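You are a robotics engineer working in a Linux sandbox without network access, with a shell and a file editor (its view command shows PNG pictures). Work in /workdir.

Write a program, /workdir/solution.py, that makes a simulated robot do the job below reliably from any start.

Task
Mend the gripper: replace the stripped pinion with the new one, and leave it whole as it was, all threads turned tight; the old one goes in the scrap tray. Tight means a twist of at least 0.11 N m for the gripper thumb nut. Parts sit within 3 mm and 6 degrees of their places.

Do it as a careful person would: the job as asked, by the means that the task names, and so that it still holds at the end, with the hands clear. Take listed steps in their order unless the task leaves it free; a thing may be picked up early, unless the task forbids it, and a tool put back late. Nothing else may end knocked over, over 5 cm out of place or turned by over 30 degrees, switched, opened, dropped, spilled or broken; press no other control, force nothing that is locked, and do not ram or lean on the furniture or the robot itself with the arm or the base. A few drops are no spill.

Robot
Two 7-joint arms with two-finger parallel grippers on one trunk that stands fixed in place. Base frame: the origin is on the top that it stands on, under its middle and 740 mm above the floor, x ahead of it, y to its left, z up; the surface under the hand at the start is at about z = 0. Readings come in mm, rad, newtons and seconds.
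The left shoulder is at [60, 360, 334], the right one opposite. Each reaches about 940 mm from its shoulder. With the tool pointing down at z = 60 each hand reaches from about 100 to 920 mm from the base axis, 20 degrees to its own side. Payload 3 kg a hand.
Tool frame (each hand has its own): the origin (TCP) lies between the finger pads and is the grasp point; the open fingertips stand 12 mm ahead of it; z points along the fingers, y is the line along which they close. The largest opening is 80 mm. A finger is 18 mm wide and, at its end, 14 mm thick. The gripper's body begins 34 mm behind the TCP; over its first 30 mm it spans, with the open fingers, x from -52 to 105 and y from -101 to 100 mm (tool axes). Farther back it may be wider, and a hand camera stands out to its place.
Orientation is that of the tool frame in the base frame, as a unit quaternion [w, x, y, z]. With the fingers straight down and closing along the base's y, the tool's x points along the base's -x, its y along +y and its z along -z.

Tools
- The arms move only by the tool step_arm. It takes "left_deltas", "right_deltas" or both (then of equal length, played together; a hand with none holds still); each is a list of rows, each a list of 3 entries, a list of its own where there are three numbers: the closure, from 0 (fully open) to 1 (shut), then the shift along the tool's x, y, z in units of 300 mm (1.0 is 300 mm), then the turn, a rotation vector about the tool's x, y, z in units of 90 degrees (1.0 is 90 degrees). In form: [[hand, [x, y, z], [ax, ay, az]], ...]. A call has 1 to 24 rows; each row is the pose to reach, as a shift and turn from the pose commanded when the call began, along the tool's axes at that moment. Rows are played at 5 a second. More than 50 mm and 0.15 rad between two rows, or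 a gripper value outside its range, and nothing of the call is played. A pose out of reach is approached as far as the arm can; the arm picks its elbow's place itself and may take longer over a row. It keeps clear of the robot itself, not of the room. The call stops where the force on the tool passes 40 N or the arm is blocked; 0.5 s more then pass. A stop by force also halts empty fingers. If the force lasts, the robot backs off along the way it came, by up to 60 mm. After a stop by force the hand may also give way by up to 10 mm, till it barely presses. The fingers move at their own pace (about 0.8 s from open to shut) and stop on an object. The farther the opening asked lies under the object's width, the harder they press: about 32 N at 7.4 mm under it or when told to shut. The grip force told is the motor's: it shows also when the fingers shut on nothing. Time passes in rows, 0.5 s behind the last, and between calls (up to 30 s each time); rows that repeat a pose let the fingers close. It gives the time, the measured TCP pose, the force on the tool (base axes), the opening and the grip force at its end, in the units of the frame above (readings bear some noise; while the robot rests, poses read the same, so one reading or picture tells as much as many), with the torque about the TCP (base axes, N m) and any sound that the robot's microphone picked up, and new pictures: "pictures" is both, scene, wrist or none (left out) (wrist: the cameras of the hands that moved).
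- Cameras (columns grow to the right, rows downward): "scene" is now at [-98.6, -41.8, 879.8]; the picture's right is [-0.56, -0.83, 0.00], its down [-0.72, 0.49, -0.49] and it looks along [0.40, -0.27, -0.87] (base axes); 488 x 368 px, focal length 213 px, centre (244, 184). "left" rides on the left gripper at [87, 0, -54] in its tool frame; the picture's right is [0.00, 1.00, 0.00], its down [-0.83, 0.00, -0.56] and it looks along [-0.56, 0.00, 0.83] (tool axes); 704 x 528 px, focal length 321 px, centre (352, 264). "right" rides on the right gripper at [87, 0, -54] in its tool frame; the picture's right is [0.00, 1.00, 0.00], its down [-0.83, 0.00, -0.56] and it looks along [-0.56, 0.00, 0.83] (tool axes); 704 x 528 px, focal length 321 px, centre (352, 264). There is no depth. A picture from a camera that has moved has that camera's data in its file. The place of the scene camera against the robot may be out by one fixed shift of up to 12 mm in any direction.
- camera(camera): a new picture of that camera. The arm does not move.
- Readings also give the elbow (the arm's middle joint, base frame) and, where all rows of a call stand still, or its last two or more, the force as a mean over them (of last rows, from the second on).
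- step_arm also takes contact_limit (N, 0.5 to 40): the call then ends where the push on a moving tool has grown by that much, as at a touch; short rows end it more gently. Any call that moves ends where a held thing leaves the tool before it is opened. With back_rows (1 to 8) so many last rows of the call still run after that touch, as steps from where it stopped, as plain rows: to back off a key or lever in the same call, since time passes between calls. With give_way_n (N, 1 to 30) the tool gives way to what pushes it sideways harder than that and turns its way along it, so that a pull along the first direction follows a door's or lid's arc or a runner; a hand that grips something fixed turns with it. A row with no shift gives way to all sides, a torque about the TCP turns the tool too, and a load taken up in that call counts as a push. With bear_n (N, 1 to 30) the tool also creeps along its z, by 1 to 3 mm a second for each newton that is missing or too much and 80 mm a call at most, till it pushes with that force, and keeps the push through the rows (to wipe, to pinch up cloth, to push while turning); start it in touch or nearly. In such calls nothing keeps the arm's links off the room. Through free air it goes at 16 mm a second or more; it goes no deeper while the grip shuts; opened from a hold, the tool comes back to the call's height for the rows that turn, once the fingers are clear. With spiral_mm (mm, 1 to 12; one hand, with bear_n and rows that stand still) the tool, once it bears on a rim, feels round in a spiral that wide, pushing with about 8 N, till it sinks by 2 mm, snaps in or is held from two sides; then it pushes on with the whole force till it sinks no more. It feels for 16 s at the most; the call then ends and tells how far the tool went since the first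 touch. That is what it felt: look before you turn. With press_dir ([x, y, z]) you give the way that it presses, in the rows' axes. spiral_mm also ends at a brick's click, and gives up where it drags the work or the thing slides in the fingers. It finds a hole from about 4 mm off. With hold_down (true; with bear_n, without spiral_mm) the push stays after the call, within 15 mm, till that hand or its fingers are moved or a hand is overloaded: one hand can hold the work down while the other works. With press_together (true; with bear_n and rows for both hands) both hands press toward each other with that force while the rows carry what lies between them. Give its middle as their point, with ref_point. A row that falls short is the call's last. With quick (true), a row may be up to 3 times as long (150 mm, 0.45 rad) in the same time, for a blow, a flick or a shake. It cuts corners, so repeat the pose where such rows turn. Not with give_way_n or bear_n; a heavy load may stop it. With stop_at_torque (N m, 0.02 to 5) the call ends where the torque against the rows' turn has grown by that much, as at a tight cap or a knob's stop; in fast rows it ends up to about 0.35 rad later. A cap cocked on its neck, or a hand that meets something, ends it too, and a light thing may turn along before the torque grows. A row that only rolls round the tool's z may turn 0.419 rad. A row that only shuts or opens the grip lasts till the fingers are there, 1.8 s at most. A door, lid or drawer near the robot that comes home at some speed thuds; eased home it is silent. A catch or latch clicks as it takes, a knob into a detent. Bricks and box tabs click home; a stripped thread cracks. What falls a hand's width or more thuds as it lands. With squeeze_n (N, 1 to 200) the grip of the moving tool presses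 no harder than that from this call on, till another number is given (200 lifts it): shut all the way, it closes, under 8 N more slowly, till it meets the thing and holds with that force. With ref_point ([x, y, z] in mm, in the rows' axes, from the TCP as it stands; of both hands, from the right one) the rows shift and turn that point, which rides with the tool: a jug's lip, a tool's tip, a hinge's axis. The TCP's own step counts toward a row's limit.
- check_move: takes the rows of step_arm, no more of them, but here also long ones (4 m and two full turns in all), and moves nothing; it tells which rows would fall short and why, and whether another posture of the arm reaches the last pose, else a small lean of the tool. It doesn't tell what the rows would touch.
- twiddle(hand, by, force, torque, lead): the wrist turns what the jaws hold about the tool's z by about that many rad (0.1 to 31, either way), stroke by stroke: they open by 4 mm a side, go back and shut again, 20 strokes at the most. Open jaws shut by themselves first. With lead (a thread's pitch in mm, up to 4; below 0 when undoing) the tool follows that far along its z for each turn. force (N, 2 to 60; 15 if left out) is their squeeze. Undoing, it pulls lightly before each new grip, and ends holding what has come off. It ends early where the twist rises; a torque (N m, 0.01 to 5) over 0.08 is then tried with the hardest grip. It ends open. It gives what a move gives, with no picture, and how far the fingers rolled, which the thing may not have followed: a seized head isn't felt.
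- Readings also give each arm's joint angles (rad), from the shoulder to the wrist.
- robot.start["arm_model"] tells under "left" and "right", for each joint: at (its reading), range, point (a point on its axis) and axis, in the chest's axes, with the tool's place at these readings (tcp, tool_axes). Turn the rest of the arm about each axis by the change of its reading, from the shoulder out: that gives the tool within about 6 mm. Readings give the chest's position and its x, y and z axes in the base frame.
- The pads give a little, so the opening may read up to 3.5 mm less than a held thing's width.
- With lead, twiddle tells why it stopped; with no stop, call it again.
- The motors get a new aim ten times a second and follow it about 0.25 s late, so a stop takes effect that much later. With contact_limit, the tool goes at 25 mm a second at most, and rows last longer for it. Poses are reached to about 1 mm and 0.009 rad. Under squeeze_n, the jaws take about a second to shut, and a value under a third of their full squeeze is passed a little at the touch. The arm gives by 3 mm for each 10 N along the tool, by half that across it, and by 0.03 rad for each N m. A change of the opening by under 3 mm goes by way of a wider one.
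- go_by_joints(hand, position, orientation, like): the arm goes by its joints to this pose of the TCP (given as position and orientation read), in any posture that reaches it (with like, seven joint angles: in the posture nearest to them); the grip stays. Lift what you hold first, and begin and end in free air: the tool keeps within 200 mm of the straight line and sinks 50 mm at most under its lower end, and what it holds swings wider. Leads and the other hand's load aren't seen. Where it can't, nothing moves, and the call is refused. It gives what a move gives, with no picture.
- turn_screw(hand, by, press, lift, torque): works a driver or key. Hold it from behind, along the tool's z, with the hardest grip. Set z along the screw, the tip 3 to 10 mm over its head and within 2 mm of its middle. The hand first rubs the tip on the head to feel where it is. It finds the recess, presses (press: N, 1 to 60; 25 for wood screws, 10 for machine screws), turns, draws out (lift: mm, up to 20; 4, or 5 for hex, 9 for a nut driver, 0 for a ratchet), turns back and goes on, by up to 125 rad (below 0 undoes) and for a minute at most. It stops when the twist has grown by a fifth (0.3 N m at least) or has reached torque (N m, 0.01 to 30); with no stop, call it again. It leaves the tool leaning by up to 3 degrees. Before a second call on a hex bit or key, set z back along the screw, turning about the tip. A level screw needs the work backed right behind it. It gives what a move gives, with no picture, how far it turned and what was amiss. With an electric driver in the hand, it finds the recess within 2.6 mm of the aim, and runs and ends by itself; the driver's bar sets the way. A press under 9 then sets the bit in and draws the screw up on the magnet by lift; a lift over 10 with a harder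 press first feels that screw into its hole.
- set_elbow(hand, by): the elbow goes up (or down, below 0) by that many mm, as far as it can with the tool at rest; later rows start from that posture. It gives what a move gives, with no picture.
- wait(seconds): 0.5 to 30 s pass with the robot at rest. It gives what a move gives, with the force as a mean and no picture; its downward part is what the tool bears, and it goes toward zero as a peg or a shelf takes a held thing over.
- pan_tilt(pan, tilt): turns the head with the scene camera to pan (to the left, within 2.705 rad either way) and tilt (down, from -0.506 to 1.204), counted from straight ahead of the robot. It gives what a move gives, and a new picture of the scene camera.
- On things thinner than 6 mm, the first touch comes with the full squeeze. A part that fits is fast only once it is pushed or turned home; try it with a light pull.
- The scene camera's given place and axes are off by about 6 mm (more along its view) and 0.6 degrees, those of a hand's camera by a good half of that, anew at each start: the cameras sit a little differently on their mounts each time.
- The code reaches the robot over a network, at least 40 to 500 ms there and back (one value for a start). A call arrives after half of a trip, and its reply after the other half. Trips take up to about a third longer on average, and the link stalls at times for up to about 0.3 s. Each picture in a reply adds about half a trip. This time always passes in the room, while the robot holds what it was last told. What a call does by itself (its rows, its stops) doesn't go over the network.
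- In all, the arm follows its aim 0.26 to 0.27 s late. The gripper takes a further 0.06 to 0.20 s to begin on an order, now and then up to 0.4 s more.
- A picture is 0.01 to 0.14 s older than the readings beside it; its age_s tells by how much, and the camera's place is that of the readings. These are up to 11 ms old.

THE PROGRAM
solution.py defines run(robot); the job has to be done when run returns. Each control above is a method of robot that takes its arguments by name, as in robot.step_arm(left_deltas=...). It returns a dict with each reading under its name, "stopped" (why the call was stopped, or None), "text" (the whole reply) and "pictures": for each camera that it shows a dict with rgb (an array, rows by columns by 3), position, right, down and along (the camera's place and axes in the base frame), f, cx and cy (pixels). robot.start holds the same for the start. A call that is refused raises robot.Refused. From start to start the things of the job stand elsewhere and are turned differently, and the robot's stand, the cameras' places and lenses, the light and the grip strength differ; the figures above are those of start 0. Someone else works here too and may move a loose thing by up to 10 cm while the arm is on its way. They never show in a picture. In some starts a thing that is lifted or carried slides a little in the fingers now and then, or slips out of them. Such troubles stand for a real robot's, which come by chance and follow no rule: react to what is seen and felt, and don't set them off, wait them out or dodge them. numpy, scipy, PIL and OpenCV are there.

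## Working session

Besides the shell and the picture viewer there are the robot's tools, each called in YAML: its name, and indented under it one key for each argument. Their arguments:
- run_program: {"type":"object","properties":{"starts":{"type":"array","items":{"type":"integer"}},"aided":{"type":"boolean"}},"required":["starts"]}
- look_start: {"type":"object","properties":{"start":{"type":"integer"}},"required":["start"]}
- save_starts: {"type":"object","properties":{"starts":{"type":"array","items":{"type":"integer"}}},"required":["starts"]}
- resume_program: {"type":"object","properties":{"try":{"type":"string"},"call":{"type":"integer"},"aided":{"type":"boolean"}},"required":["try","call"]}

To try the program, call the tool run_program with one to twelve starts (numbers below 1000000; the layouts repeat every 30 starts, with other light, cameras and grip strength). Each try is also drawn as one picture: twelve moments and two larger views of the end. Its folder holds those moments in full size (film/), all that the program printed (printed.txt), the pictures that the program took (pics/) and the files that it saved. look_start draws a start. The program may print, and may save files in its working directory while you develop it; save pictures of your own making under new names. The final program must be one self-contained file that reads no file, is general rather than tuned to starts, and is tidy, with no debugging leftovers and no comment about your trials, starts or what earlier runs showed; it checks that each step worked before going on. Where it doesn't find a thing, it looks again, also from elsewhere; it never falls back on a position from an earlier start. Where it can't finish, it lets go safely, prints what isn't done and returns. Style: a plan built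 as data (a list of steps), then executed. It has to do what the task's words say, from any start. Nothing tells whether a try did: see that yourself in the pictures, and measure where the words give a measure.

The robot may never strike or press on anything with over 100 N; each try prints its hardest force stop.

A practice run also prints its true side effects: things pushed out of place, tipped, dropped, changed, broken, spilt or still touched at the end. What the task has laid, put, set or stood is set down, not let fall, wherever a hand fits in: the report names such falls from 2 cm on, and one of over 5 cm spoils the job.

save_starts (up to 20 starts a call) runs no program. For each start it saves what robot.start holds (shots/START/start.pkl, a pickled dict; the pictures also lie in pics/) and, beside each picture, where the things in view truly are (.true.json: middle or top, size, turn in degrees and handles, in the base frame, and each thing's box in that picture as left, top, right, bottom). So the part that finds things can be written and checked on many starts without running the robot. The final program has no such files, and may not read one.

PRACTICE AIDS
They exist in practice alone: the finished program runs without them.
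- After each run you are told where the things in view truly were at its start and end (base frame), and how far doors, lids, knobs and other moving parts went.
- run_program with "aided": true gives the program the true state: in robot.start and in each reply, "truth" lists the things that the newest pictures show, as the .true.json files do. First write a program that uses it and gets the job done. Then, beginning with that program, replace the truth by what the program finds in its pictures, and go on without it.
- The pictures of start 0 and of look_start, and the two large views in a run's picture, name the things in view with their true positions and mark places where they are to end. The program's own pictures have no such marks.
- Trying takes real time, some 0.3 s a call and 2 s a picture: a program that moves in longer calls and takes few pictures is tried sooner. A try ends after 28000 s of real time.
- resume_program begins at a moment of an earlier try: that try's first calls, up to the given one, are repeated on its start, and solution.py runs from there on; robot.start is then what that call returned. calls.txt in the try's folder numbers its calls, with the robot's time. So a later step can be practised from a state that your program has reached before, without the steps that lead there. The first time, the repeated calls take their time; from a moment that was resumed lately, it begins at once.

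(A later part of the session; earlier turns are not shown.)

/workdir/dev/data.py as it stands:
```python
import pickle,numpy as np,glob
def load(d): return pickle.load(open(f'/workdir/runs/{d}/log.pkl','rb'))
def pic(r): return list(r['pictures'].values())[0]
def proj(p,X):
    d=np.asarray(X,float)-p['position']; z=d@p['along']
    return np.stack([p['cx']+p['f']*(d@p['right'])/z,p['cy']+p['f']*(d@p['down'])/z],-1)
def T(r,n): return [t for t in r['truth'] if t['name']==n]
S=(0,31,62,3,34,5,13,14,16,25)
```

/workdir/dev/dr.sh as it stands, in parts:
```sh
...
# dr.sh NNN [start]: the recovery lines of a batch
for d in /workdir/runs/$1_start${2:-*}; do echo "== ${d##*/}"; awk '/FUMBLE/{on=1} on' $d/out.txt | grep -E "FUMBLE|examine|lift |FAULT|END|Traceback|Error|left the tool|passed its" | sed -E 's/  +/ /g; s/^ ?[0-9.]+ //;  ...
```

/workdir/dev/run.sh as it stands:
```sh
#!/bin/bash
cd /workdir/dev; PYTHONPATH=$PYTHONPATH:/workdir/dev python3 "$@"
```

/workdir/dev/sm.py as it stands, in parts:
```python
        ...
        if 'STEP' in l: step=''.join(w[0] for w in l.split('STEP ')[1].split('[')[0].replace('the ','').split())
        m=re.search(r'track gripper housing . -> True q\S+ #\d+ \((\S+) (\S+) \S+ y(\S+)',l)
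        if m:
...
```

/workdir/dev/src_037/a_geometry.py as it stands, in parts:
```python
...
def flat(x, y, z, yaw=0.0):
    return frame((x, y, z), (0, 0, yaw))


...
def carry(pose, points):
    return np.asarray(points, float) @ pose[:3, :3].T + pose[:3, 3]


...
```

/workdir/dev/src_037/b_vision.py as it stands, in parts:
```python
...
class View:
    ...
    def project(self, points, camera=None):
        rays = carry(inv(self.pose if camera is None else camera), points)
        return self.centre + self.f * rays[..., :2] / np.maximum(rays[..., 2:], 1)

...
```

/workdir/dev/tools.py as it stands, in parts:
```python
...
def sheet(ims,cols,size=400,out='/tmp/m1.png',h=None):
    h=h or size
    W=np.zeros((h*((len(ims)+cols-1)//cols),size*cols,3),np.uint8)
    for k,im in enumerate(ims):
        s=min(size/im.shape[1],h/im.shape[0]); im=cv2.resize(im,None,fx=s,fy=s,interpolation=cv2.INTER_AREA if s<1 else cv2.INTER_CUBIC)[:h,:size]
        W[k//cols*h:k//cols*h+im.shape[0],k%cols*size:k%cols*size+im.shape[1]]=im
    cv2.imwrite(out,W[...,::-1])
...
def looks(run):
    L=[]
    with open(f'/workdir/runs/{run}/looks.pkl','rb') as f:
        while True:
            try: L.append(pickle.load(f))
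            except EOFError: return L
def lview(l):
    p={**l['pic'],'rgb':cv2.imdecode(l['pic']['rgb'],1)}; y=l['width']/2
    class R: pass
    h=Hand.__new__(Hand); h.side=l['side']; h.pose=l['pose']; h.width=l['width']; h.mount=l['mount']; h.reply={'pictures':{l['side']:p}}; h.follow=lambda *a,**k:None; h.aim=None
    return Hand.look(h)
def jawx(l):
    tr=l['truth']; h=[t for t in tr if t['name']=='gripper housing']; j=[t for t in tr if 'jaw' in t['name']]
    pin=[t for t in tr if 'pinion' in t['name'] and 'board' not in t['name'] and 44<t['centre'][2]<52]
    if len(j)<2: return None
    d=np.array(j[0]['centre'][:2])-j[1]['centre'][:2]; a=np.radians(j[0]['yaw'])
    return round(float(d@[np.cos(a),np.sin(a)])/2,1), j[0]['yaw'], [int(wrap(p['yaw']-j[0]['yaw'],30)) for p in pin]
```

```bash
cd /workdir/runs; sed -n '/STEP put on the bearing/,$p' 038_start1211/out.txt | grep -E "track gripper|STEP|span|  ! |jaw_places|shift|let_go" | sed -E 's/  +/ /g; s/(first|second) thumb //g; s/bearing //g; s/track gripper housing . -> True//' | cut -c1-150 | head -62; cd ../dev; cat > t48.py <<'E'
from tools import *
last=None
for l in looks('038_start1211'):
    h=[t for t in l['truth'] if t['name']=='gripper housing']; j=[t for t in l['truth'] if 'jaw' in t['name']]
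    if h and len(j)==2:
        H=flat(*h[0]['centre'][:2],0,np.radians(h[0]['yaw']))
        r=[carry(inv(H),t['centre']).round() for t in j]; s=str(r)+str([t['tilt'] for t in j])
        if last is None or abs(np.array(r)-last).max()>1.5: print(l['n'],round(l['t']),s.replace('array','')); last=np.array(r)
E
./run.sh t48.py
```

```text
 705.8 c510 STEP put on the bridge [0.468, 0.492, 0.665]
 726.1 c531 ! {} row 1 (left hand): the held thing left the tool; th [439.6, 80.3, 50.8] yaw -1.17 F [-0.5, -1.0, 0.6] w 18.8
 731.5 c537 STEP put on the bridge [0.0, -0.49, 0.0]
 768.9 c564  q0.55 #60 (315.3 -166.4 0.0 y39.6 t0) err[-0.7 0.6 -0. ] y1 T0 jaws[-13.4, 14.1]
 777.4 c571 ! {'contact_limit': 3} row 12 (left hand): the force on the tool changed b [333.4, -187.5, 64.1] yaw -0.88 F [-0.1, -0.3, 0.0] w 26.8
 780.5 c573 let_go -> None 
 783.0 c577  q0.67 #61 (315.7 -166.5 0.0 y39.6 t0) err[-0.3 0.5 -0. ] y1 T0 jaws[-15.8, 18.0]
 783.0 c577 STEP screw on the nut [0.684, 0.431, 0.442]
 798.5 c592  q0.60 #63 (315.6 -166.3 0.0 y39.5 t0) err[-0.4 0.7 -0. ] y0 T0 jaws[-16.0, 18.0]
 805.9 c599 ! {'contact_limit': 3} row 7 (left hand): the force on the tool changed by [290.2, -134.7, 76.9] yaw -1.40 F [-0.2, -0.9, -0.5] w 22.6
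 808.6 c601 let_go -> None 
 810.6 c605  q0.72 #64 (315.4 -165.4 0.0 y39.1 t0) err[ 0.4 0.6 -0. ] y0 T0 jaws[-15.7, 18.3]
 822.1 c632 span -2.9..0.3 top 76.8 z 78.9
 944.2 c696 ! {'stop_at_torque': 0.09} row 21 (left hand): the torque grew by the amount a [290.4, -135.6, 72.1] yaw -2.12 F [-1.2, 0.5, 0.3] w 22.9
 949.3 c699 STEP screw on the nut [0.258, 0.464, 0.866]
 970.4 c720  q0.54 #66 (313.8 -166.8 0.0 y37.0 t0) err[-0.2 0.2 -0. ] y0 T0 jaws[-16.7, 17.4]
 977.9 c727 ! {'contact_limit': 3} row 7 (left hand): the force on the tool changed by [338.0, -198.7, 76.9] yaw -1.18 F [-0.9, 0.1, -0.2] w 22.8
 980.8 c729 let_go -> None 
 982.8 c733  q0.59 #67 (313.9 -166.9 0.0 y37.0 t0) err[-0.1 0.1 -0. ] y0 T0 jaws[-16.7, 17.4]
 993.4 c759 span -2.7..0.5 top 76.4 z 78.4
1109.8 c823 ! {'stop_at_torque': 0.09} row 2 (left hand): the torque grew by the amount as [338.3, -200.1, 72.8] yaw 0.41 F [-1.3, 0.7, 0.7] w 22.5
1113.6 c826 STEP tighten the nut [0.75, 0.52, 0.379]
1116.2 c830  q0.59 #68 (318.8 -164.8 0.0 y33.1 t0) err[-0.2 0.2 -0. ] y0 T0 jaws[-17.0, 17.6]
1125.2 c852 span -2.7..0.5 top 71.0 z 73.2
1132.5 c858 ! {'stop_at_torque': 0.18} [297.4, -132.0, 70.7] yaw -1.30 F [-0.9, -2.7, 8.9] w 22.8
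1141.3 c864 ! {'stop_at_torque': 0.09} row 2 (left hand): the torque grew by the amount as [297.1, -131.6, 71.5] yaw 0.43 F [-1.7, 1.3, 0.1] w 23.2
1149.4 c869 ! {'stop_at_torque': 0.15} row 3 (left hand): the torque grew by the amount as [297.2, -132.5, 73.4] yaw -1.04 F [-0.8, -0.1, 0.9] w 22.9
1153.1 c872 STEP tighten the nut [0.456, 0.379, 0.653]
1155.6 c876  q0.64 #69 (321.5 -162.8 0.0 y37.8 t0) err[-0.5 0.2 -0. ] y1 T0 jaws[-17.8, 16.7]
1165.5 c901 span -2.7..0.5 top 71.4 z 72.7
1173.6 c908 ! {'stop_at_torque': 0.18} [346.8, -196.3, 71.5] yaw -1.28 F [-1.6, 1.6, 12.8] w 22.8
1181.5 c913 ! {'stop_at_torque': 0.09} row 2 (left hand): the torque grew by the amount as [346.4, -195.0, 71.7] yaw 0.45 F [1.1, 0.6, 1.2] w 23.0
1189.1 c918 ! {'stop_at_torque': 0.15} row 3 (left hand): the torque grew by the amount as [346.1, -196.3, 72.0] yaw -0.96 F [-0.3, 1.8, 1.1] w 23.2
1194.2 c921 STEP leave the jaws as they were [0.586, 0.559, 0.539]
1196.7 c925  q0.67 #70 (322.5 -162.9 0.0 y37.4 t0) err[ 0.5 0.1 -0. ] y0 T0 jaws[-17.8, 16.8]
1199.8 c929  q0.65 #71 (322.4 -162.9 0.0 y37.4 t0) err[ 0.4 0.1 -0. ] y0 T0 jaws[-17.7, 16.9]
1203.8 c933  q0.67 #72 (322.4 -162.8 0.0 y37.4 t0) err[ 0.4 0.2 -0. ] y0 T0 jaws[-17.8, 16.9]
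1203.8 c933 jaw_places -> [3.4 4.6] 
1203.8 c933 shift_jaw . -4.48 -0.00
1207.8 c937  q0.63 #73 (322.6 -162.4 0.0 y37.3 t0) err[ 0.6 0.6 -0. ] y0 T0 jaws[-18.2, 16.5]
1228.3 c956  q0.66 #74 (324.3 -162.2 0.0 y36.4 t0) err[ 0.3 -0.2 -0. ] y0 T0 jaws[-15.5, 17.4]
1231.8 c960  q0.63 #75 (324.3 -162.0 0.0 y36.4 t0) err[ 0.3 -0. -0. ] y0 T0 jaws[-15.6, 17.3]
1235.8 c964  q0.67 #76 (324.5 -162.0 0.0 y36.4 t0) err[ 0.5 -0. -0. ] y0 T0 jaws[-15.8, 17.1]
1235.8 c964 jaw_places -> [3.4 2.3] 
1235.8 c964 shift_jaw . -3.66 0.00
1239.8 c968  q0.70 #77 (324.3 -161.9 0.0 y36.4 t0) err[ 0.3 0.1 -0. ] y0 T0 jaws[-15.8, 17.2]
1242.9 c971 ! {'contact_limit': 5} row 3 (left hand): the force on the tool changed by [360.1, -135.4, 108.3] yaw -2.51 F [-0.7, 0.6, 0.7] w 32.0
1249.5 c977 STEP leave the jaws as they were [0.0, -0.489, 0.002]
1256.7 c981  q0.67 #78 (324.2 -162.2 0.0 y36.4 t0) err[ 0.2 -0.2 -0. ] y0 T0 jaws[-15.5, 17.4]
1259.4 c985  q0.64 #79 (324.1 -161.9 0.0 y36.4 t0) err[ 0.1 0.1 -0. ] y0 T0 jaws[-15.6, 17.3]
1263.5 c989  q0.65 #80 (324.3 -162.1 0.0 y36.4 t0) err[ 0.3 -0.1 -0. ] y0 T0 jaws[-15.6, 17.3]
1263.5 c989 jaw_places -> [3.4 2.2] 
1263.5 c989 shift_jaw . -3.69 0.00
1267.4 c993  q0.69 #81 (324.4 -161.8 0.0 y36.4 t0) err[ 0.4 0.2 -0. ] y0 T0 jaws[-15.9, 17.1]
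1272.4 c998 ! {'contact_limit': 5} row 3 (left hand): the force on the tool changed by [360.8, -135.1, 108.4] yaw -2.51 F [-0.7, -0.6, 0.2] w 31.9
1279.1 c1004 STEP leave the jaws as they were [-0.005, -0.489, 0.003]
1286.3 c1008  q0.66 #82 (324.3 -162.0 0.0 y36.4 t0) err[ 0.3 -0. -0. ] y0 T0 jaws[-15.7, 17.3]
1289.0 c1012  q0.66 #83 (324.0 -162.2 0.0 y36.4 t0) err[-0. -0.2 -0. ] y0 T0 jaws[-15.4, 17.6]
1293.0 c1016  q0.64 #84 (324.1 -162.0 0.0 y36.4 t0) err[ 0.1 -0. -0. ] y0 T0 jaws[-15.5, 17.4]
1293.0 c1016 jaw_places -> [3.4 2.3] 
1293.0 c1016 shift_jaw . -3.68 0.00
1296.9 c1020  q0.68 #85 (324.4 -162.1 0.0 y36.4 t0) err[ 0.4 -0.1 -0. ] y0 T0 jaws[-15.8, 17.2]
1 6 [([13., -8., 65.]), ([-14.,   8.,  65.])][0, 0]
33 518 [([13., -8., 65.]), ([-19.,  10.,  74.])][0, 15]
36 550 [([13., -8., 65.]), ([-19.,  12.,  73.])][0, 13]
37 573 [([14., -7., 65.]), ([-13.,  12.,  67.])][0, 9]
38 594 [([14., -9., 65.]), ([-14.,  11.,  67.])][0, 9]
61 783 [([16., -9., 65.]), ([-18.,  11.,  67.])][0, 9]
69 1156 [([18., -7., 65.]), ([-17.,  11.,  67.])][0, 9]
74 1228 [([16., -8., 65.]), ([-18.,  12.,  67.])][0, 9]
```

```bash
cd /workdir/runs; sed -n '/c336 .*STEP/,/STEP put in/p' 038_start1211/out.txt | grep -v "   x " | sed -E 's/  +/ /g; s/(first|second) thumb //g; s/bearing //g; s/track gripper housing . -> True//' | cut -c1-170 | head -40; cd ../dev; cat > t48.py <<'E'
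from tools import *
L=looks('038_start1211'); ims=[]
for n in (26,28,30,31,32,33,36,38):
    l=L[n-1]; v=lview(l); c=v.project(l['housing'][:3,3]+(0,0,50)); x,y=np.int32(np.clip(c,(200,170),(504,358)))
    ims.append(np.uint8(255*(v.rgb[y-170:y+170,x-200:x+200]/255)**.7))
    print(n,round(l['t']),l['pose'][:3,3],[(t['name'][-6:],t['centre'],t['tilt']) for t in l['truth'] if 'jaw' in t['name'] or 'bridge' in t['name']])
sheet(ims,4,400,h=340)
E
./run.sh t48.py
```

```text
 454.9 c336 STEP take off the bridge [0.005, -0.489, -0.003]
 454.9 c336 remove bridge
 454.9 c336 find bridge
 489.1 c354  q0.74 #31 (317.5 -165.3 0.0 y40.7 t0) err[ 0.5 -0.3 -0. ] y1 T0 jaws[-12.8, 12.5]
 489.1 c354 examine bridge [ 346.5 -169.1 47. ] -> True q0.74 #31 (346.5 -169.0 47.2 y124.1 t1) err[0.5 0.1 0.1] y0 T0 rel[ 19. -21. 51.] 
 489.1 c354 examine bridge [ 385.8 -111.9 0. ] -> True q0.74 #31 (346.5 -169.0 47.2 y124.1 t1) err[0.5 0.1 0.1] y0 T0 rel[ 19. -21. 51.] 
 489.1 c354 pick_up bridge
 501.7 c358 track bridge . -> True q0.45 #32 (346.2 -169.1 47.2 y124.0 t1) err[ 0.1 -0. 0.1] y0 T0 
 511.3 c365 lift bridge (346.2 -169.1 47.2 y124.0 t1) -> None w27.0 hold[40.1 -0. 14.8] inhand0 lean1
 511.3 c365 put_down 
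 517.7 c369 check_hold . -> None q0.53 #33 hold[39.9 -0. 15.8] err[-0.3 0.1 -0.2] y-0 T1
 521.4 c371 ! {'contact_limit': 2.5} row 6 (left hand): the force on the tool changed by [445.9, 68.2, 15.9] yaw -1.17 F [-0.6, 0.2, 0.8] w 27.0
 524.3 c373 let_go -> None 
 525.1 c374 track bridge . -> True q0.84 #34 (429.5 105.1 0.0 y112.9 t0) err[-0.5 0.1 -0.1] y-0 T0 
 525.1 c374 STEP put the stripped pinion in the scrap tray [0.361, 0.356, 0.248]
 525.1 c374 scrap stripped pinion
 525.1 c374 take_out stripped pinion
 530.4 c378  q0.74 #35 (315.4 -166.6 0.0 y39.5 t0) err[-0.6 0.4 -0. ] y0 T0 jaws[-12.6, 19.0]
 536.1 c382 ! {'contact_limit': 5} row 9 (left hand): the force on the tool changed by [315.5, -167.9, 68.1] yaw -1.93 F [-0.4, -0.5, 2.1] w 26.9
 536.1 c382 FAULT put the stripped pinion in the scrap tray the fingers met something on their way down [0.672, 0.592, 0.436, 2.056, -0.442, 0.583, -0.513]
 536.1 c382 recover 
 538.9 c385 retreat 
 543.8 c388 joints [-0.084, -0.485, 0.07, 2.435, 0.035, 1.194, -0.037] [-0.014, -0.487, 0.012, 2.435, 0.005, 1.196, -0.009] 
 543.8 c388 STEP put the stripped pinion in the scrap tray [-0.014, -0.487, 0.012]
 543.8 c388 scrap stripped pinion
 543.8 c388 take_out stripped pinion
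 550.5 c392  q0.67 #36 (315.6 -166.8 0.0 y39.4 t0) err[-0.4 0.2 -0. ] y0 T0 jaws[-12.6, 19.1]
 558.7 c399 ! {'contact_limit': 5} row 9 (left hand): the force on the tool changed by [315.9, -167.5, 67.8] yaw 0.17 F [-0.5, 0.4, 0.7] w 27.2
 558.7 c399 FAULT put the stripped pinion in the scrap tray the fingers met something on their way down [0.709, 0.583, 0.398, 2.059, -0.403, 0.572, 1.555]
 558.7 c399 recover 
 561.5 c402 retreat 
 566.1 c405 joints [0.005, -0.487, -0.003, 2.433, -0.002, 1.19, 0.002] [0.003, -0.489, -0.003, 2.438, -0.003, 1.19, 0.003] 
 566.1 c405 STEP put the stripped pinion in the scrap tray [0.003, -0.489, -0.003]
 566.1 c405 scrap stripped pinion
 566.1 c405 take_out stripped pinion
 572.7 c409  q0.82 #37 (315.9 -167.4 0.0 y39.5 t0) err[-0.1 -0.4 -0. ] y0 T0 jaws[-13.1, 13.6]
 585.4 c419 lift stripped pinion (315.9 -167.4 36.0 y39.5 t0) -> None w15.0 hold[-0.2 -0. 26.8] inhand0 lean0
 590.9 c423 elbow [0.764, 1.478, 1.171] [1.004, 1.211, 0.466] 
 593.5 c424 track scrap tray . -> True q0.41 #38 (325.6 -402.7 0.0 y119.0 t0) err[2.6 1.3 0. ] y-0 T0 
 597.3 c426 ! {'contact_limit': 2.5} row 6 (left hand): the force on the tool changed by [317.1, -386.6, 31.1] yaw -0.02 F [-0.2, 0.0, 0.4] w 14.9
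26 463 [ 385.9 -111.3  151. ] [('er jaw', [303.0, -168.0, 65.0], 0), ('er jaw', [332.0, -163.0, 65.0], 0), ('bridge', [346.0, -169.0, 51.0], 0)]
28 472 [ 386.  -111.5  100.8] [('er jaw', [303.0, -168.0, 65.0], 0), ('er jaw', [332.0, -163.0, 65.0], 0), ('bridge', [346.0, -169.0, 51.0], 0)]
30 484 [ 346.2 -169.3  149.4] [('er jaw', [303.0, -168.0, 65.0], 0), ('er jaw', [332.0, -163.0, 65.0], 0), ('bridge', [346.0, -169.0, 51.0], 0)]
31 489 [ 346.2 -168.7  150.6] [('er jaw', [303.0, -168.0, 65.0], 0), ('er jaw', [332.0, -163.0, 65.0], 0), ('bridge', [346.0, -169.0, 51.0], 0)]
32 502 [ 368.  -201.2  135.4] [('er jaw', [303.0, -168.0, 65.0], 0), ('er jaw', [332.0, -163.0, 65.0], 0), ('bridge', [346.0, -169.0, 51.0], 0)]
33 518 [445.1  68.3  50.8] [('er jaw', [301.0, -169.0, 65.0], 0), ('er jaw', [337.0, -163.0, 74.0], 15), ('bridge', [430.0, 105.0, 39.0], 1)]
36 550 [ 314.9 -166.6  135.5] [('er jaw', [301.0, -169.0, 65.0], 0), ('er jaw', [338.0, -164.0, 73.0], 13), ('bridge', [430.0, 105.0, 4.0], 0)]
38 594 [ 312.2 -383.5   61.2] [('er jaw', [300.0, -169.0, 65.0], 0), ('er jaw', [334.0, -167.0, 67.0], 9), ('bridge', [430.0, 105.0, 4.0], 0)]
```

View /tmp/m1.png

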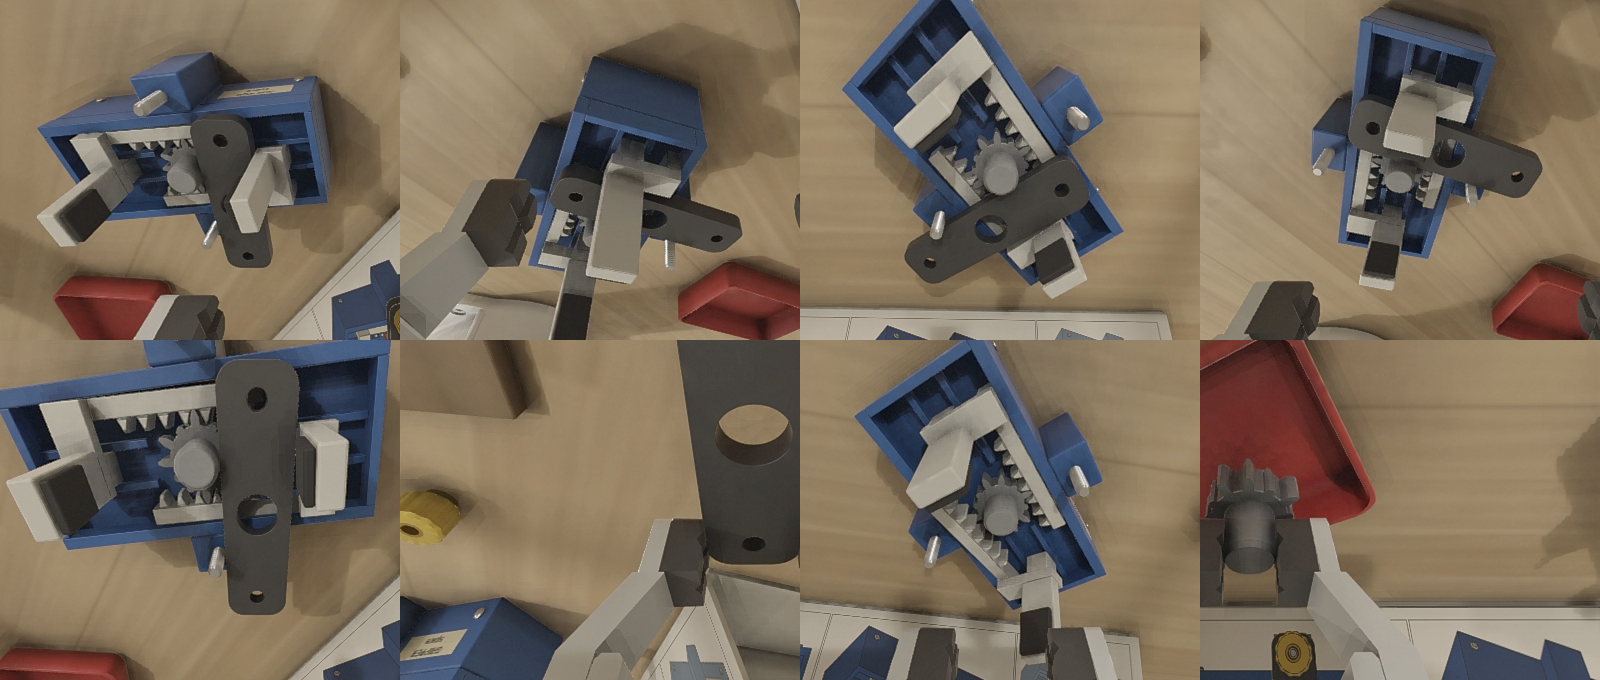

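```bash
cd /workdir/dev; wc -l src/*.py; cat src/a_geometry.py
```

```text
  151 src/a_geometry.py
  282 src/b_vision.py
  266 src/c_hand.py
  929 src/d_job.py
 1628 total
"""Mend the gripper on the bench: put the new pinion in place of the stripped one.

The hand cameras find the things by colour and measure them by fitting their outlines.
Lengths are in mm and angles in rad; a pose is a 4 x 4 matrix in the base frame.
"""
from dataclasses import dataclass
from functools import cache
from itertools import chain, islice, product

import cv2
import numpy as np
from numpy.linalg import inv, norm
from scipy import ndimage
from scipy.optimize import least_squares
from scipy.spatial.transform import Rotation

PI = np.pi


class Fault(Exception):
    """A step has not worked out; it may be tried again."""


class Halt(Fault):
    """The arm has stopped short of its aim."""


# ---------------------------------------------------------------- Poses

def frame(position=(0, 0, 0), turn=(0, 0, 0)):
    pose = np.eye(4)
    pose[:3, :3] = Rotation.from_rotvec(turn).as_matrix()
    pose[:3, 3] = position
    return pose


def flat(x, y, z, yaw=0.0):
    return frame((x, y, z), (0, 0, yaw))


def pointing(position, yaw, pitch=0.0):
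    """A tool that points down; at yaw 0 its camera is on the robot's side."""
    return flat(*position, yaw) @ frame(turn=(0, PI + pitch, 0))


def raised(pose, by):
    return frame((0, 0, by)) @ pose


def drawn_back(tool, by):
    return tool @ frame((0, 0, -by))


def carry(pose, points):
    return np.asarray(points, float) @ pose[:3, :3].T + pose[:3, 3]


def heading(pose):
    return np.arctan2(-pose[0, 1], pose[1, 1])


def tilt(pose):
    return np.arccos(np.clip(pose[2, 2], -1, 1))


def rotvec(pose):
    return Rotation.from_matrix(pose[:3, :3]).as_rotvec()


def apart(a, b):
    return norm(a[:2, 3] - b[:2, 3])


def alike(a, b, shift, turn):
    return norm(a[:3, 3] - b[:3, 3]) < shift and norm(rotvec(inv(a) @ b)) < turn


def wrap(angle, period=2 * PI):
    return (angle + period / 2) % period - period / 2


# ---------------------------------------------------------------- Shapes

def circle(radius, x=0.0):
    angles = np.arange(24) * PI / 12
    return np.c_[x + radius * np.cos(angles), radius * np.sin(angles)]


def oblong(half_x, half_y, corner=0.0, x=0.0, y=0.0):
    arc = np.linspace(0, PI / 2, 5) if corner else np.zeros(1)
    return np.vstack([np.c_[x + sx * (half_x - corner) + corner * np.cos(arc + k * PI / 2),
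                            y + sy * (half_y - corner) + corner * np.sin(arc + k * PI / 2)]
                      for k, (sx, sy) in enumerate(((1, 1), (-1, 1), (-1, -1), (1, -1)))])


def ring(outline, z):
    return np.c_[outline, np.full(len(outline), z)]


def prism(outline, low, high, upper=None):
    return np.stack([ring(outline, low), ring(outline if upper is None else upper, high)])


def sides(corners):
    return list(zip(corners, np.roll(corners, 1, 0)))


def along_edges(edges, spacing):
    """Points along the edges, and the edges' direction at each."""
    points, tangents = [], []
    for a, b in edges:
        n = int(np.ceil(norm(b - a) / spacing))
        points += [a + (b - a) * (i + 0.5) / n for i in range(n)]
        tangents += [(b - a) / norm(b - a)] * n
    return np.array(points), np.array(tangents)


class Shape:
    """A thing's looks: convex solids of one colour, with bores through them and sharp rims on them.

    It looks the same again after a turn by `period` (0: round). `fair` is the share of its
    outline that a picture has to bear out.
    """

    def __init__(self, colour, solids, period, fair, spacing, bores=(), rims=()):
        self.colour, self.solids, self.bores, self.period, self.fair = colour, solids, bores, period, fair
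        self.edges = along_edges([edge for low, high in [*solids, *bores]
                                  for edge in [*zip(low, high), *sides(low), *sides(high)]], spacing)
        self.rims = along_edges([edge for rim in rims for edge in sides(rim)], spacing) if rims else None
        self.points = self.edges[0]
        self.height = self.points[:, 2].max()
        self.middle = np.array([0, 0, self.height / 2])
        self.radius = norm(self.points[:, :2], axis=1).max()
        self.yaws = np.arange(0, period, PI / 12) if period else [0.0]


TOOTH = np.array([[12.2, -2.05], [14.5, -1.85], [17.3, -0.65], [17.3, 0.65], [14.5, 1.85], [12.2, 2.05]])
GEAR = [prism(circle(12.8), 1, 9.5), prism(circle(7.9), 9.5, 23), prism(circle(7.9), 23, 24.1, circle(6.8)),
        *(carry(flat(0, 0, 0, k * PI / 6), prism(TOOTH, 1, 9.5)) for k in range(12))]
NEW_PINION = Shape('orange', GEAR, PI / 6, 0.55, 1.2)
OLD_PINION = Shape('grey', GEAR, PI / 6, 0.4, 1.2)
OLD_PINION_AMONG_RACKS = Shape('dim', GEAR, PI / 6, 0.15, 1.2)
NUT = Shape('yellow', [prism(circle(7), 0, 5.5), prism(circle(11.85), 5.5, 15.2),
                       prism(circle(11.85), 15.2, 15.9, circle(11.1))], 0, 0.42, 1.5)
BRIDGE = Shape('black', [prism(oblong(50, 14, 6), 0.3, 7.7)], PI, 0.4, 2,
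               bores=[prism(circle(radius, x), 0.3, 7.7) for radius, x in ((3.5, -40), (8.3, 0), (3.5, 40))])
HOUSING = Shape('blue', [prism(oblong(69.6, 30.5), 0.2, 47), prism(oblong(11.6, 49.5), 0.2, 47)], PI, 0.33, 3,
                rims=[ring(oblong(69.8, 30.6), 47), ring(oblong(66, 25.4), 47)])
JAW = Shape('white', [prism(oblong(4, 9, x=42), 93.5, 94)], 2 * PI, 0.42, 1)
TRAY = Shape('red', [prism(oblong(60, 45, 10), 0, 24)], PI, 0.25, 3)
```

```bash
cd /workdir/dev; cat src/c_hand.py
```

```text
# ---------------------------------------------------------------- Moving

class Hand:
    """One arm. `aim` is the pose last commanded, `pose` the one last measured.

    `load` is the part in its fingers, `hold` that part's pose in the tool frame and `held` its width there.
    """
    OPEN = 80

    def __init__(self, robot, side):
        self.robot, self.side = robot, side
        self.outward = 1 if side == 'left' else -1
        self.shoulder = np.array([60.0, 360.0 * self.outward])
        self.mount, self.calibrated = np.eye(4), False
        self.rest = pointing((460, 360 * self.outward, 380), 0)
        self.load = self.hold = self.held = None
        self.read(robot.start)
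        self.aim, self.opening = self.pose, self.OPEN

    def read(self, reply):
        w, x, y, z = reply[self.side + '_orientation']
        self.pose = frame(reply[self.side + '_position'], Rotation.from_quat([x, y, z, w]).as_rotvec())
        self.width, self.push = reply[self.side + '_grip_width'], reply[self.side + '_wrist_force'][2]
        self.joints, self.reply = reply[self.side + '_joint angles'], reply

    def polar(self, point):
        """A point's distance and bearing from the shoulder, and its height."""
        x, y = point[:2] - self.shoulder
        return np.array([np.hypot(x, y), np.arctan2(y, x), point[2]])

    def point(self, distance, bearing, z):
        return np.r_[self.shoulder + distance * np.array([np.cos(bearing), np.sin(bearing)]), z]

    def easy_yaw(self, point):
        """The yaw at which the last joint is in the middle of its range."""
        return self.polar(point)[1] - self.outward * PI / 4

    def yaw(self, pose):
        easy = self.easy_yaw(pose[:3, 3])
        return easy + wrap(heading(pose) - easy)

    def eased(self, pose):
        """Poses near this one at which the arm moves freely; none if it does so here."""
        place = self.polar(pose[:3, 3])
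        frees = [np.clip(place, (340, -widest, 0), (640, widest, 500)) for widest in (1.0, 0.5)]
        return [] if np.allclose(place, frees[0]) else [frame(self.point(*free) - pose[:3, 3]) @ pose for free in frees]

    def line(self, start, goal, pace=40):
        """Poses from start to goal, `pace` mm apart, that swing round the shoulder."""
        a, b = self.polar(start[:3, 3]), self.polar(goal[:3, 3])
        spin = self.yaw(goal) - self.yaw(start)
        lean = rotvec(inv(flat(0, 0, 0, spin) @ start) @ goal)
        count = int(max(norm((b - a) * (1, max(a[0], b[0]), 1)) / pace, (abs(spin) + norm(lean)) / 0.14)) + 1
        poses = []
        for t in np.arange(1, count + 1) / count:
            pose = flat(0, 0, 0, t * spin) @ start @ frame(turn=t * lean)
            pose[:3, 3] = self.point(*(a + t * (b - a)))
            poses.append(pose)
        return poses

    def rows(self, poses, opening):
        steps = [inv(self.aim) @ pose for pose in poses]
        return {self.side + '_deltas': [[1 - opening / self.OPEN, (step[:3, 3] / 300).tolist(),
                                         (rotvec(step) / (PI / 2)).tolist()] for step in steps]}

    def reaches(self, poses):
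        some = poses[::-int(np.ceil(len(poses) / 24))][::-1]
        try:
            return 'every row is in reach' in self.robot.check_move(**self.rows(some, self.opening))['text']
        except self.robot.Refused:
            return False

    def follow(self, poses, opening=None, **options):
        """Go through the poses. Tells whether a touch or twist named in `options` ended the move."""
        if opening is not None and not self.load:
            self.opening = opening
        for first in range(0, len(poses), 24):
            some = poses[first:first + 24]
            self.read(self.robot.step_arm(**self.rows(some, self.opening), **options))
            stop, short = self.reply['stopped'] or '', 'out of reach' in self.reply['text']
            self.aim = self.pose if stop or short or 'bear_n' in options else some[-1]
            if self.load and ('left the tool' in stop or self.width < self.held - 4.5):
                part, self.load = self.load, None
                part.pose, part.known = flat(*self.pose[:2, 3], 0, heading(self.pose @ self.hold)), False
                raise Fault(f'the {part.name} slipped out of the fingers')
            if 'asked' in stop:
                return True
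            if stop or short:
                raise Halt(stop or 'a pose was out of reach')
        return False

    def go(self, goal=None, opening=None, pace=40, **options):
        return self.follow(self.line(self.aim, self.aim if goal is None else goal, pace), opening, **options)

    def swivel(self):
        """Much rolling of the wrist lets the elbow creep sideways, which narrows the arm's reach."""
        return max(abs(self.joints[2]), abs(self.joints[4]) - 0.4)

    def raise_elbow(self):
        if self.swivel() > 0.9:
            self.read(self.robot.set_elbow(hand=self.side, by=120))

    def unwind(self):
        """Go through free air to the place of rest, into a posture with the elbow on top."""
        self.read(self.robot.go_by_joints(hand=self.side, position=self.rest[:3, 3].tolist(), orientation=[0, 0, 1, 0],
                                          like=[0, -0.25, 0, 2.3, 0, 1.1, 0]))
        self.aim = self.pose if self.reply['stopped'] else self.rest

    def settle(self, goal):
        """Take out what the arm stands off the goal."""
        for _ in range(5):
            error, twist = goal[:3, 3] - self.pose[:3, 3], rotvec(inv(self.pose) @ goal)
            if norm(error[:2]) < 0.3 and abs(error[2]) < 1 and norm(twist) < 0.008:
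                return
            self.go(frame(0.7 * error) @ self.aim @ frame(turn=0.5 * twist))

    def rub(self, goal, width, twist):
        """Bear lightly on the load and rub it round about the goal, so that it sinks in where it fits."""
        centre = raised(goal, self.aim[2, 3] - goal[2, 3])
        pivot = frame((centre @ self.hold)[:3, 3])
        poses = []
        for phase in np.arange(1, 25) * PI / 24:
            swell = np.sqrt(abs(np.sin(phase)))
            offset = flat(*swell * np.array([width * np.cos(7 * phase), width * np.sin(7 * phase), 0, twist * np.sin(4 * phase)]))
            poses.append(pivot @ offset @ inv(pivot) @ centre)
        self.follow(poses, bear_n=4)

    def close_on(self, part, width=None):
        width, opening = width or part.width, self.opening
        self.follow([self.aim] * 2, max(width - 8.5, 0))
        if abs(self.width - width) > max(3, 0.18 * width):
            self.go(opening=opening)
            raise Fault(f'the fingers did not close on the {part.name}')
        self.held = self.width

    def lift_force(self):
        """The mean upward force on the tool at rest."""
        self.follow([self.aim] * 8)
        return self.reply[self.side + '_mean force'][2]

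    def look(self):
        self.follow([self.aim], pictures='wrist')
        y = self.width / 2
        finger = [prism(oblong(10.5, 8, y=y + 7.5), -9, 13.5),
                  prism(oblong(12, 14, y=y + 20), -40, -6, oblong(11, 8, y=y + 9))]
        fingers = [carry(self.pose, solid * (1, side, 1)) for solid in finger for side in (1, -1)]
        return View(self.reply['pictures'][self.side], self.mount, fingers)

    def lowest(self, tool):
        """How high the load's lowest point is with the tool at this pose."""
        return carry(tool @ self.hold, self.load.shape.points)[:, 2].min()

    def standing(self, spot, yaw, pitch):
        """The tool's pose at which its load, or else a fingertip, comes down on the spot."""
        tool = pointing((0, 0, 0), yaw, pitch)
        lowest = min(self.lowest(tool), *carry(tool, [(-10, 0, 14), (10, 0, 14)])[:, 2])
        x, y, _ = carry(tool @ self.hold, self.load.shape.middle)
        return frame(spot[:3, 3] - (x, y, lowest)) @ tool

    def clearance(self, pose, opening, tops):
        """How far the hand at this pose stays from the bench and from obstacles, given by their tops."""
        half = opening / 2
        boxes = [(-10, 10, half + 14, 12), (-12, 12, half + 24, -6), (-35, 35, 101, -34), (-52, 105, 50, -34)]
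        if self.load:
            x, y, z = carry(self.hold, self.load.shape.points).T
            boxes.append((x.min() - 3, x.max() + 3, abs(y).max() + 3, z.max()))
        x, y, z = carry(inv(pose), tops[norm(tops[:, :2] - pose[:2, 3], axis=1) < 220]).T
        gaps = [np.max([near - x, x - far, abs(y) - wide, z - front], 0).min(initial=99) for near, far, wide, front in boxes]
        lowest = min(carry(pose, ring(oblong((far - near) / 2, wide, x=(far + near) / 2), front))[:, 2].min()
                     for near, far, wide, front in boxes[:4])
        return min(gaps) if lowest > 1.5 else -1


class Strokes:
    """A hand that stands at a thumb nut and turns it, stroke by stroke, between two yaws.

    It presses down all the while, for nothing else keeps the housing from turning along.
    `depth` is how far below its grip it has to aim for that; the arm's give differs with its posture.
    """

    def __init__(self, hand, nut, top, low, high):
        self.hand, self.nut, self.low, self.high = hand, nut, low, high
        self.top, self.turned, self.halts = top, 0.0, 0
        self.press, self.depth = 17.0, 3.0
        self.place = hand.aim[:3, 3] - (0, 0, top)

    def at(self, yaw, dz=0.0):
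        return pointing(self.place + (0, 0, self.top + dz), yaw)

    def roll(self, yaw, step, dz=0.0, rise=0.0, **options):
        hand, start = self.hand, self.hand.yaw(self.hand.aim)
        count = int(abs(yaw - start) / step) + 1
        return hand.follow([self.at(start + (yaw - start) * t, dz + rise * t) for t in np.arange(1, count + 1) / count], **options)

    def bear_down(self, yaw):
        hand = self.hand
        hand.follow([self.at(yaw, -self.depth * share) for share in (0, 0.4, 0.8, 1)], self.nut.width - 8.5)
        if abs(hand.width - self.nut.width) > 3:
            raise Fault(f'the fingers did not close on the {self.nut.name}')
        while hand.push < self.press - 3 and self.depth < 7:
            self.depth += 1
            hand.go(self.at(yaw, -self.depth))
        if hand.push > self.press + 4:
            self.depth -= 1
            hand.go(self.at(yaw, -self.depth))

    def give_in(self, target):
        """After a halt on the way to the target yaw: press less, or keep short of that place."""
        yaw = self.hand.yaw(self.hand.pose)
        self.halts += 1
        if self.hand.reply['stopped']:
            self.press, self.depth = max(self.press - 2, 13), max(self.depth - 2, 2)
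        elif target > yaw:
            self.high = yaw - 0.15
        else:
            self.low = yaw + 0.15
        if self.halts > 5 or self.high - self.low < 0.45:
            raise Fault(f'the hand is hindered in turning the {self.nut.name}')

    def stroke(self, turn, step, **options):
        """One stroke, which undoes the nut if `turn` is above 0. Tells whether the twist ended it."""
        hand, tight = self.hand, False
        start = target = (self.low + self.high - turn) / 2
        hand.raise_elbow()
        try:
            self.roll(start, 0.4)
            self.bear_down(start)
            target = start + turn
            tight = self.roll(target, step, -self.depth, self.top_after(turn) - self.top, **options)
        except Halt:
            self.give_in(target)
        turned = 0 if target == start else hand.yaw(hand.aim) - start
        self.top, self.turned = self.top_after(turned), self.turned + turned
        hand.go(self.at(hand.yaw(hand.aim)))
        hand.go(opening=self.nut.opening)
        return tight

    def top_after(self, turn):
        return np.clip(self.top + LEAD * turn / (2 * PI), TIGHT_TOP, LOOSE_TOP)

    def wind(self, turns, step, **options):
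        end = self.turned + turns * 2 * PI
        while abs(left := end - self.turned) > 0.1:
            if self.stroke(left / np.ceil(abs(left) / (self.high - self.low)), step, **options):
                return True
        return False

    def draw_up(self):
        """Run the nut down: briskly at first, and slowly where it may come snug. Tells whether it did."""
        brisk = max((self.top - TIGHT_TOP) / LEAD - 1.3, 0)
        self.wind(-brisk, 0.4, stop_at_torque=TIGHT[1])
        return self.wind(-3, 0.12, stop_at_torque=SNUG)

    def is_free(self):
        """Lift the nut a little: while the thread still holds, the housing hangs on it."""
        hand, middle = self.hand, self.at((self.low + self.high) / 2)
        hand.go(middle)
        empty = hand.lift_force()
        hand.close_on(self.nut)
        hand.go(raised(middle, 4), pace=2)
        free = hand.lift_force() > empty - 0.9
        if not free:
            hand.go(middle, pace=2)
            hand.go(opening=self.nut.opening)
        return free
```

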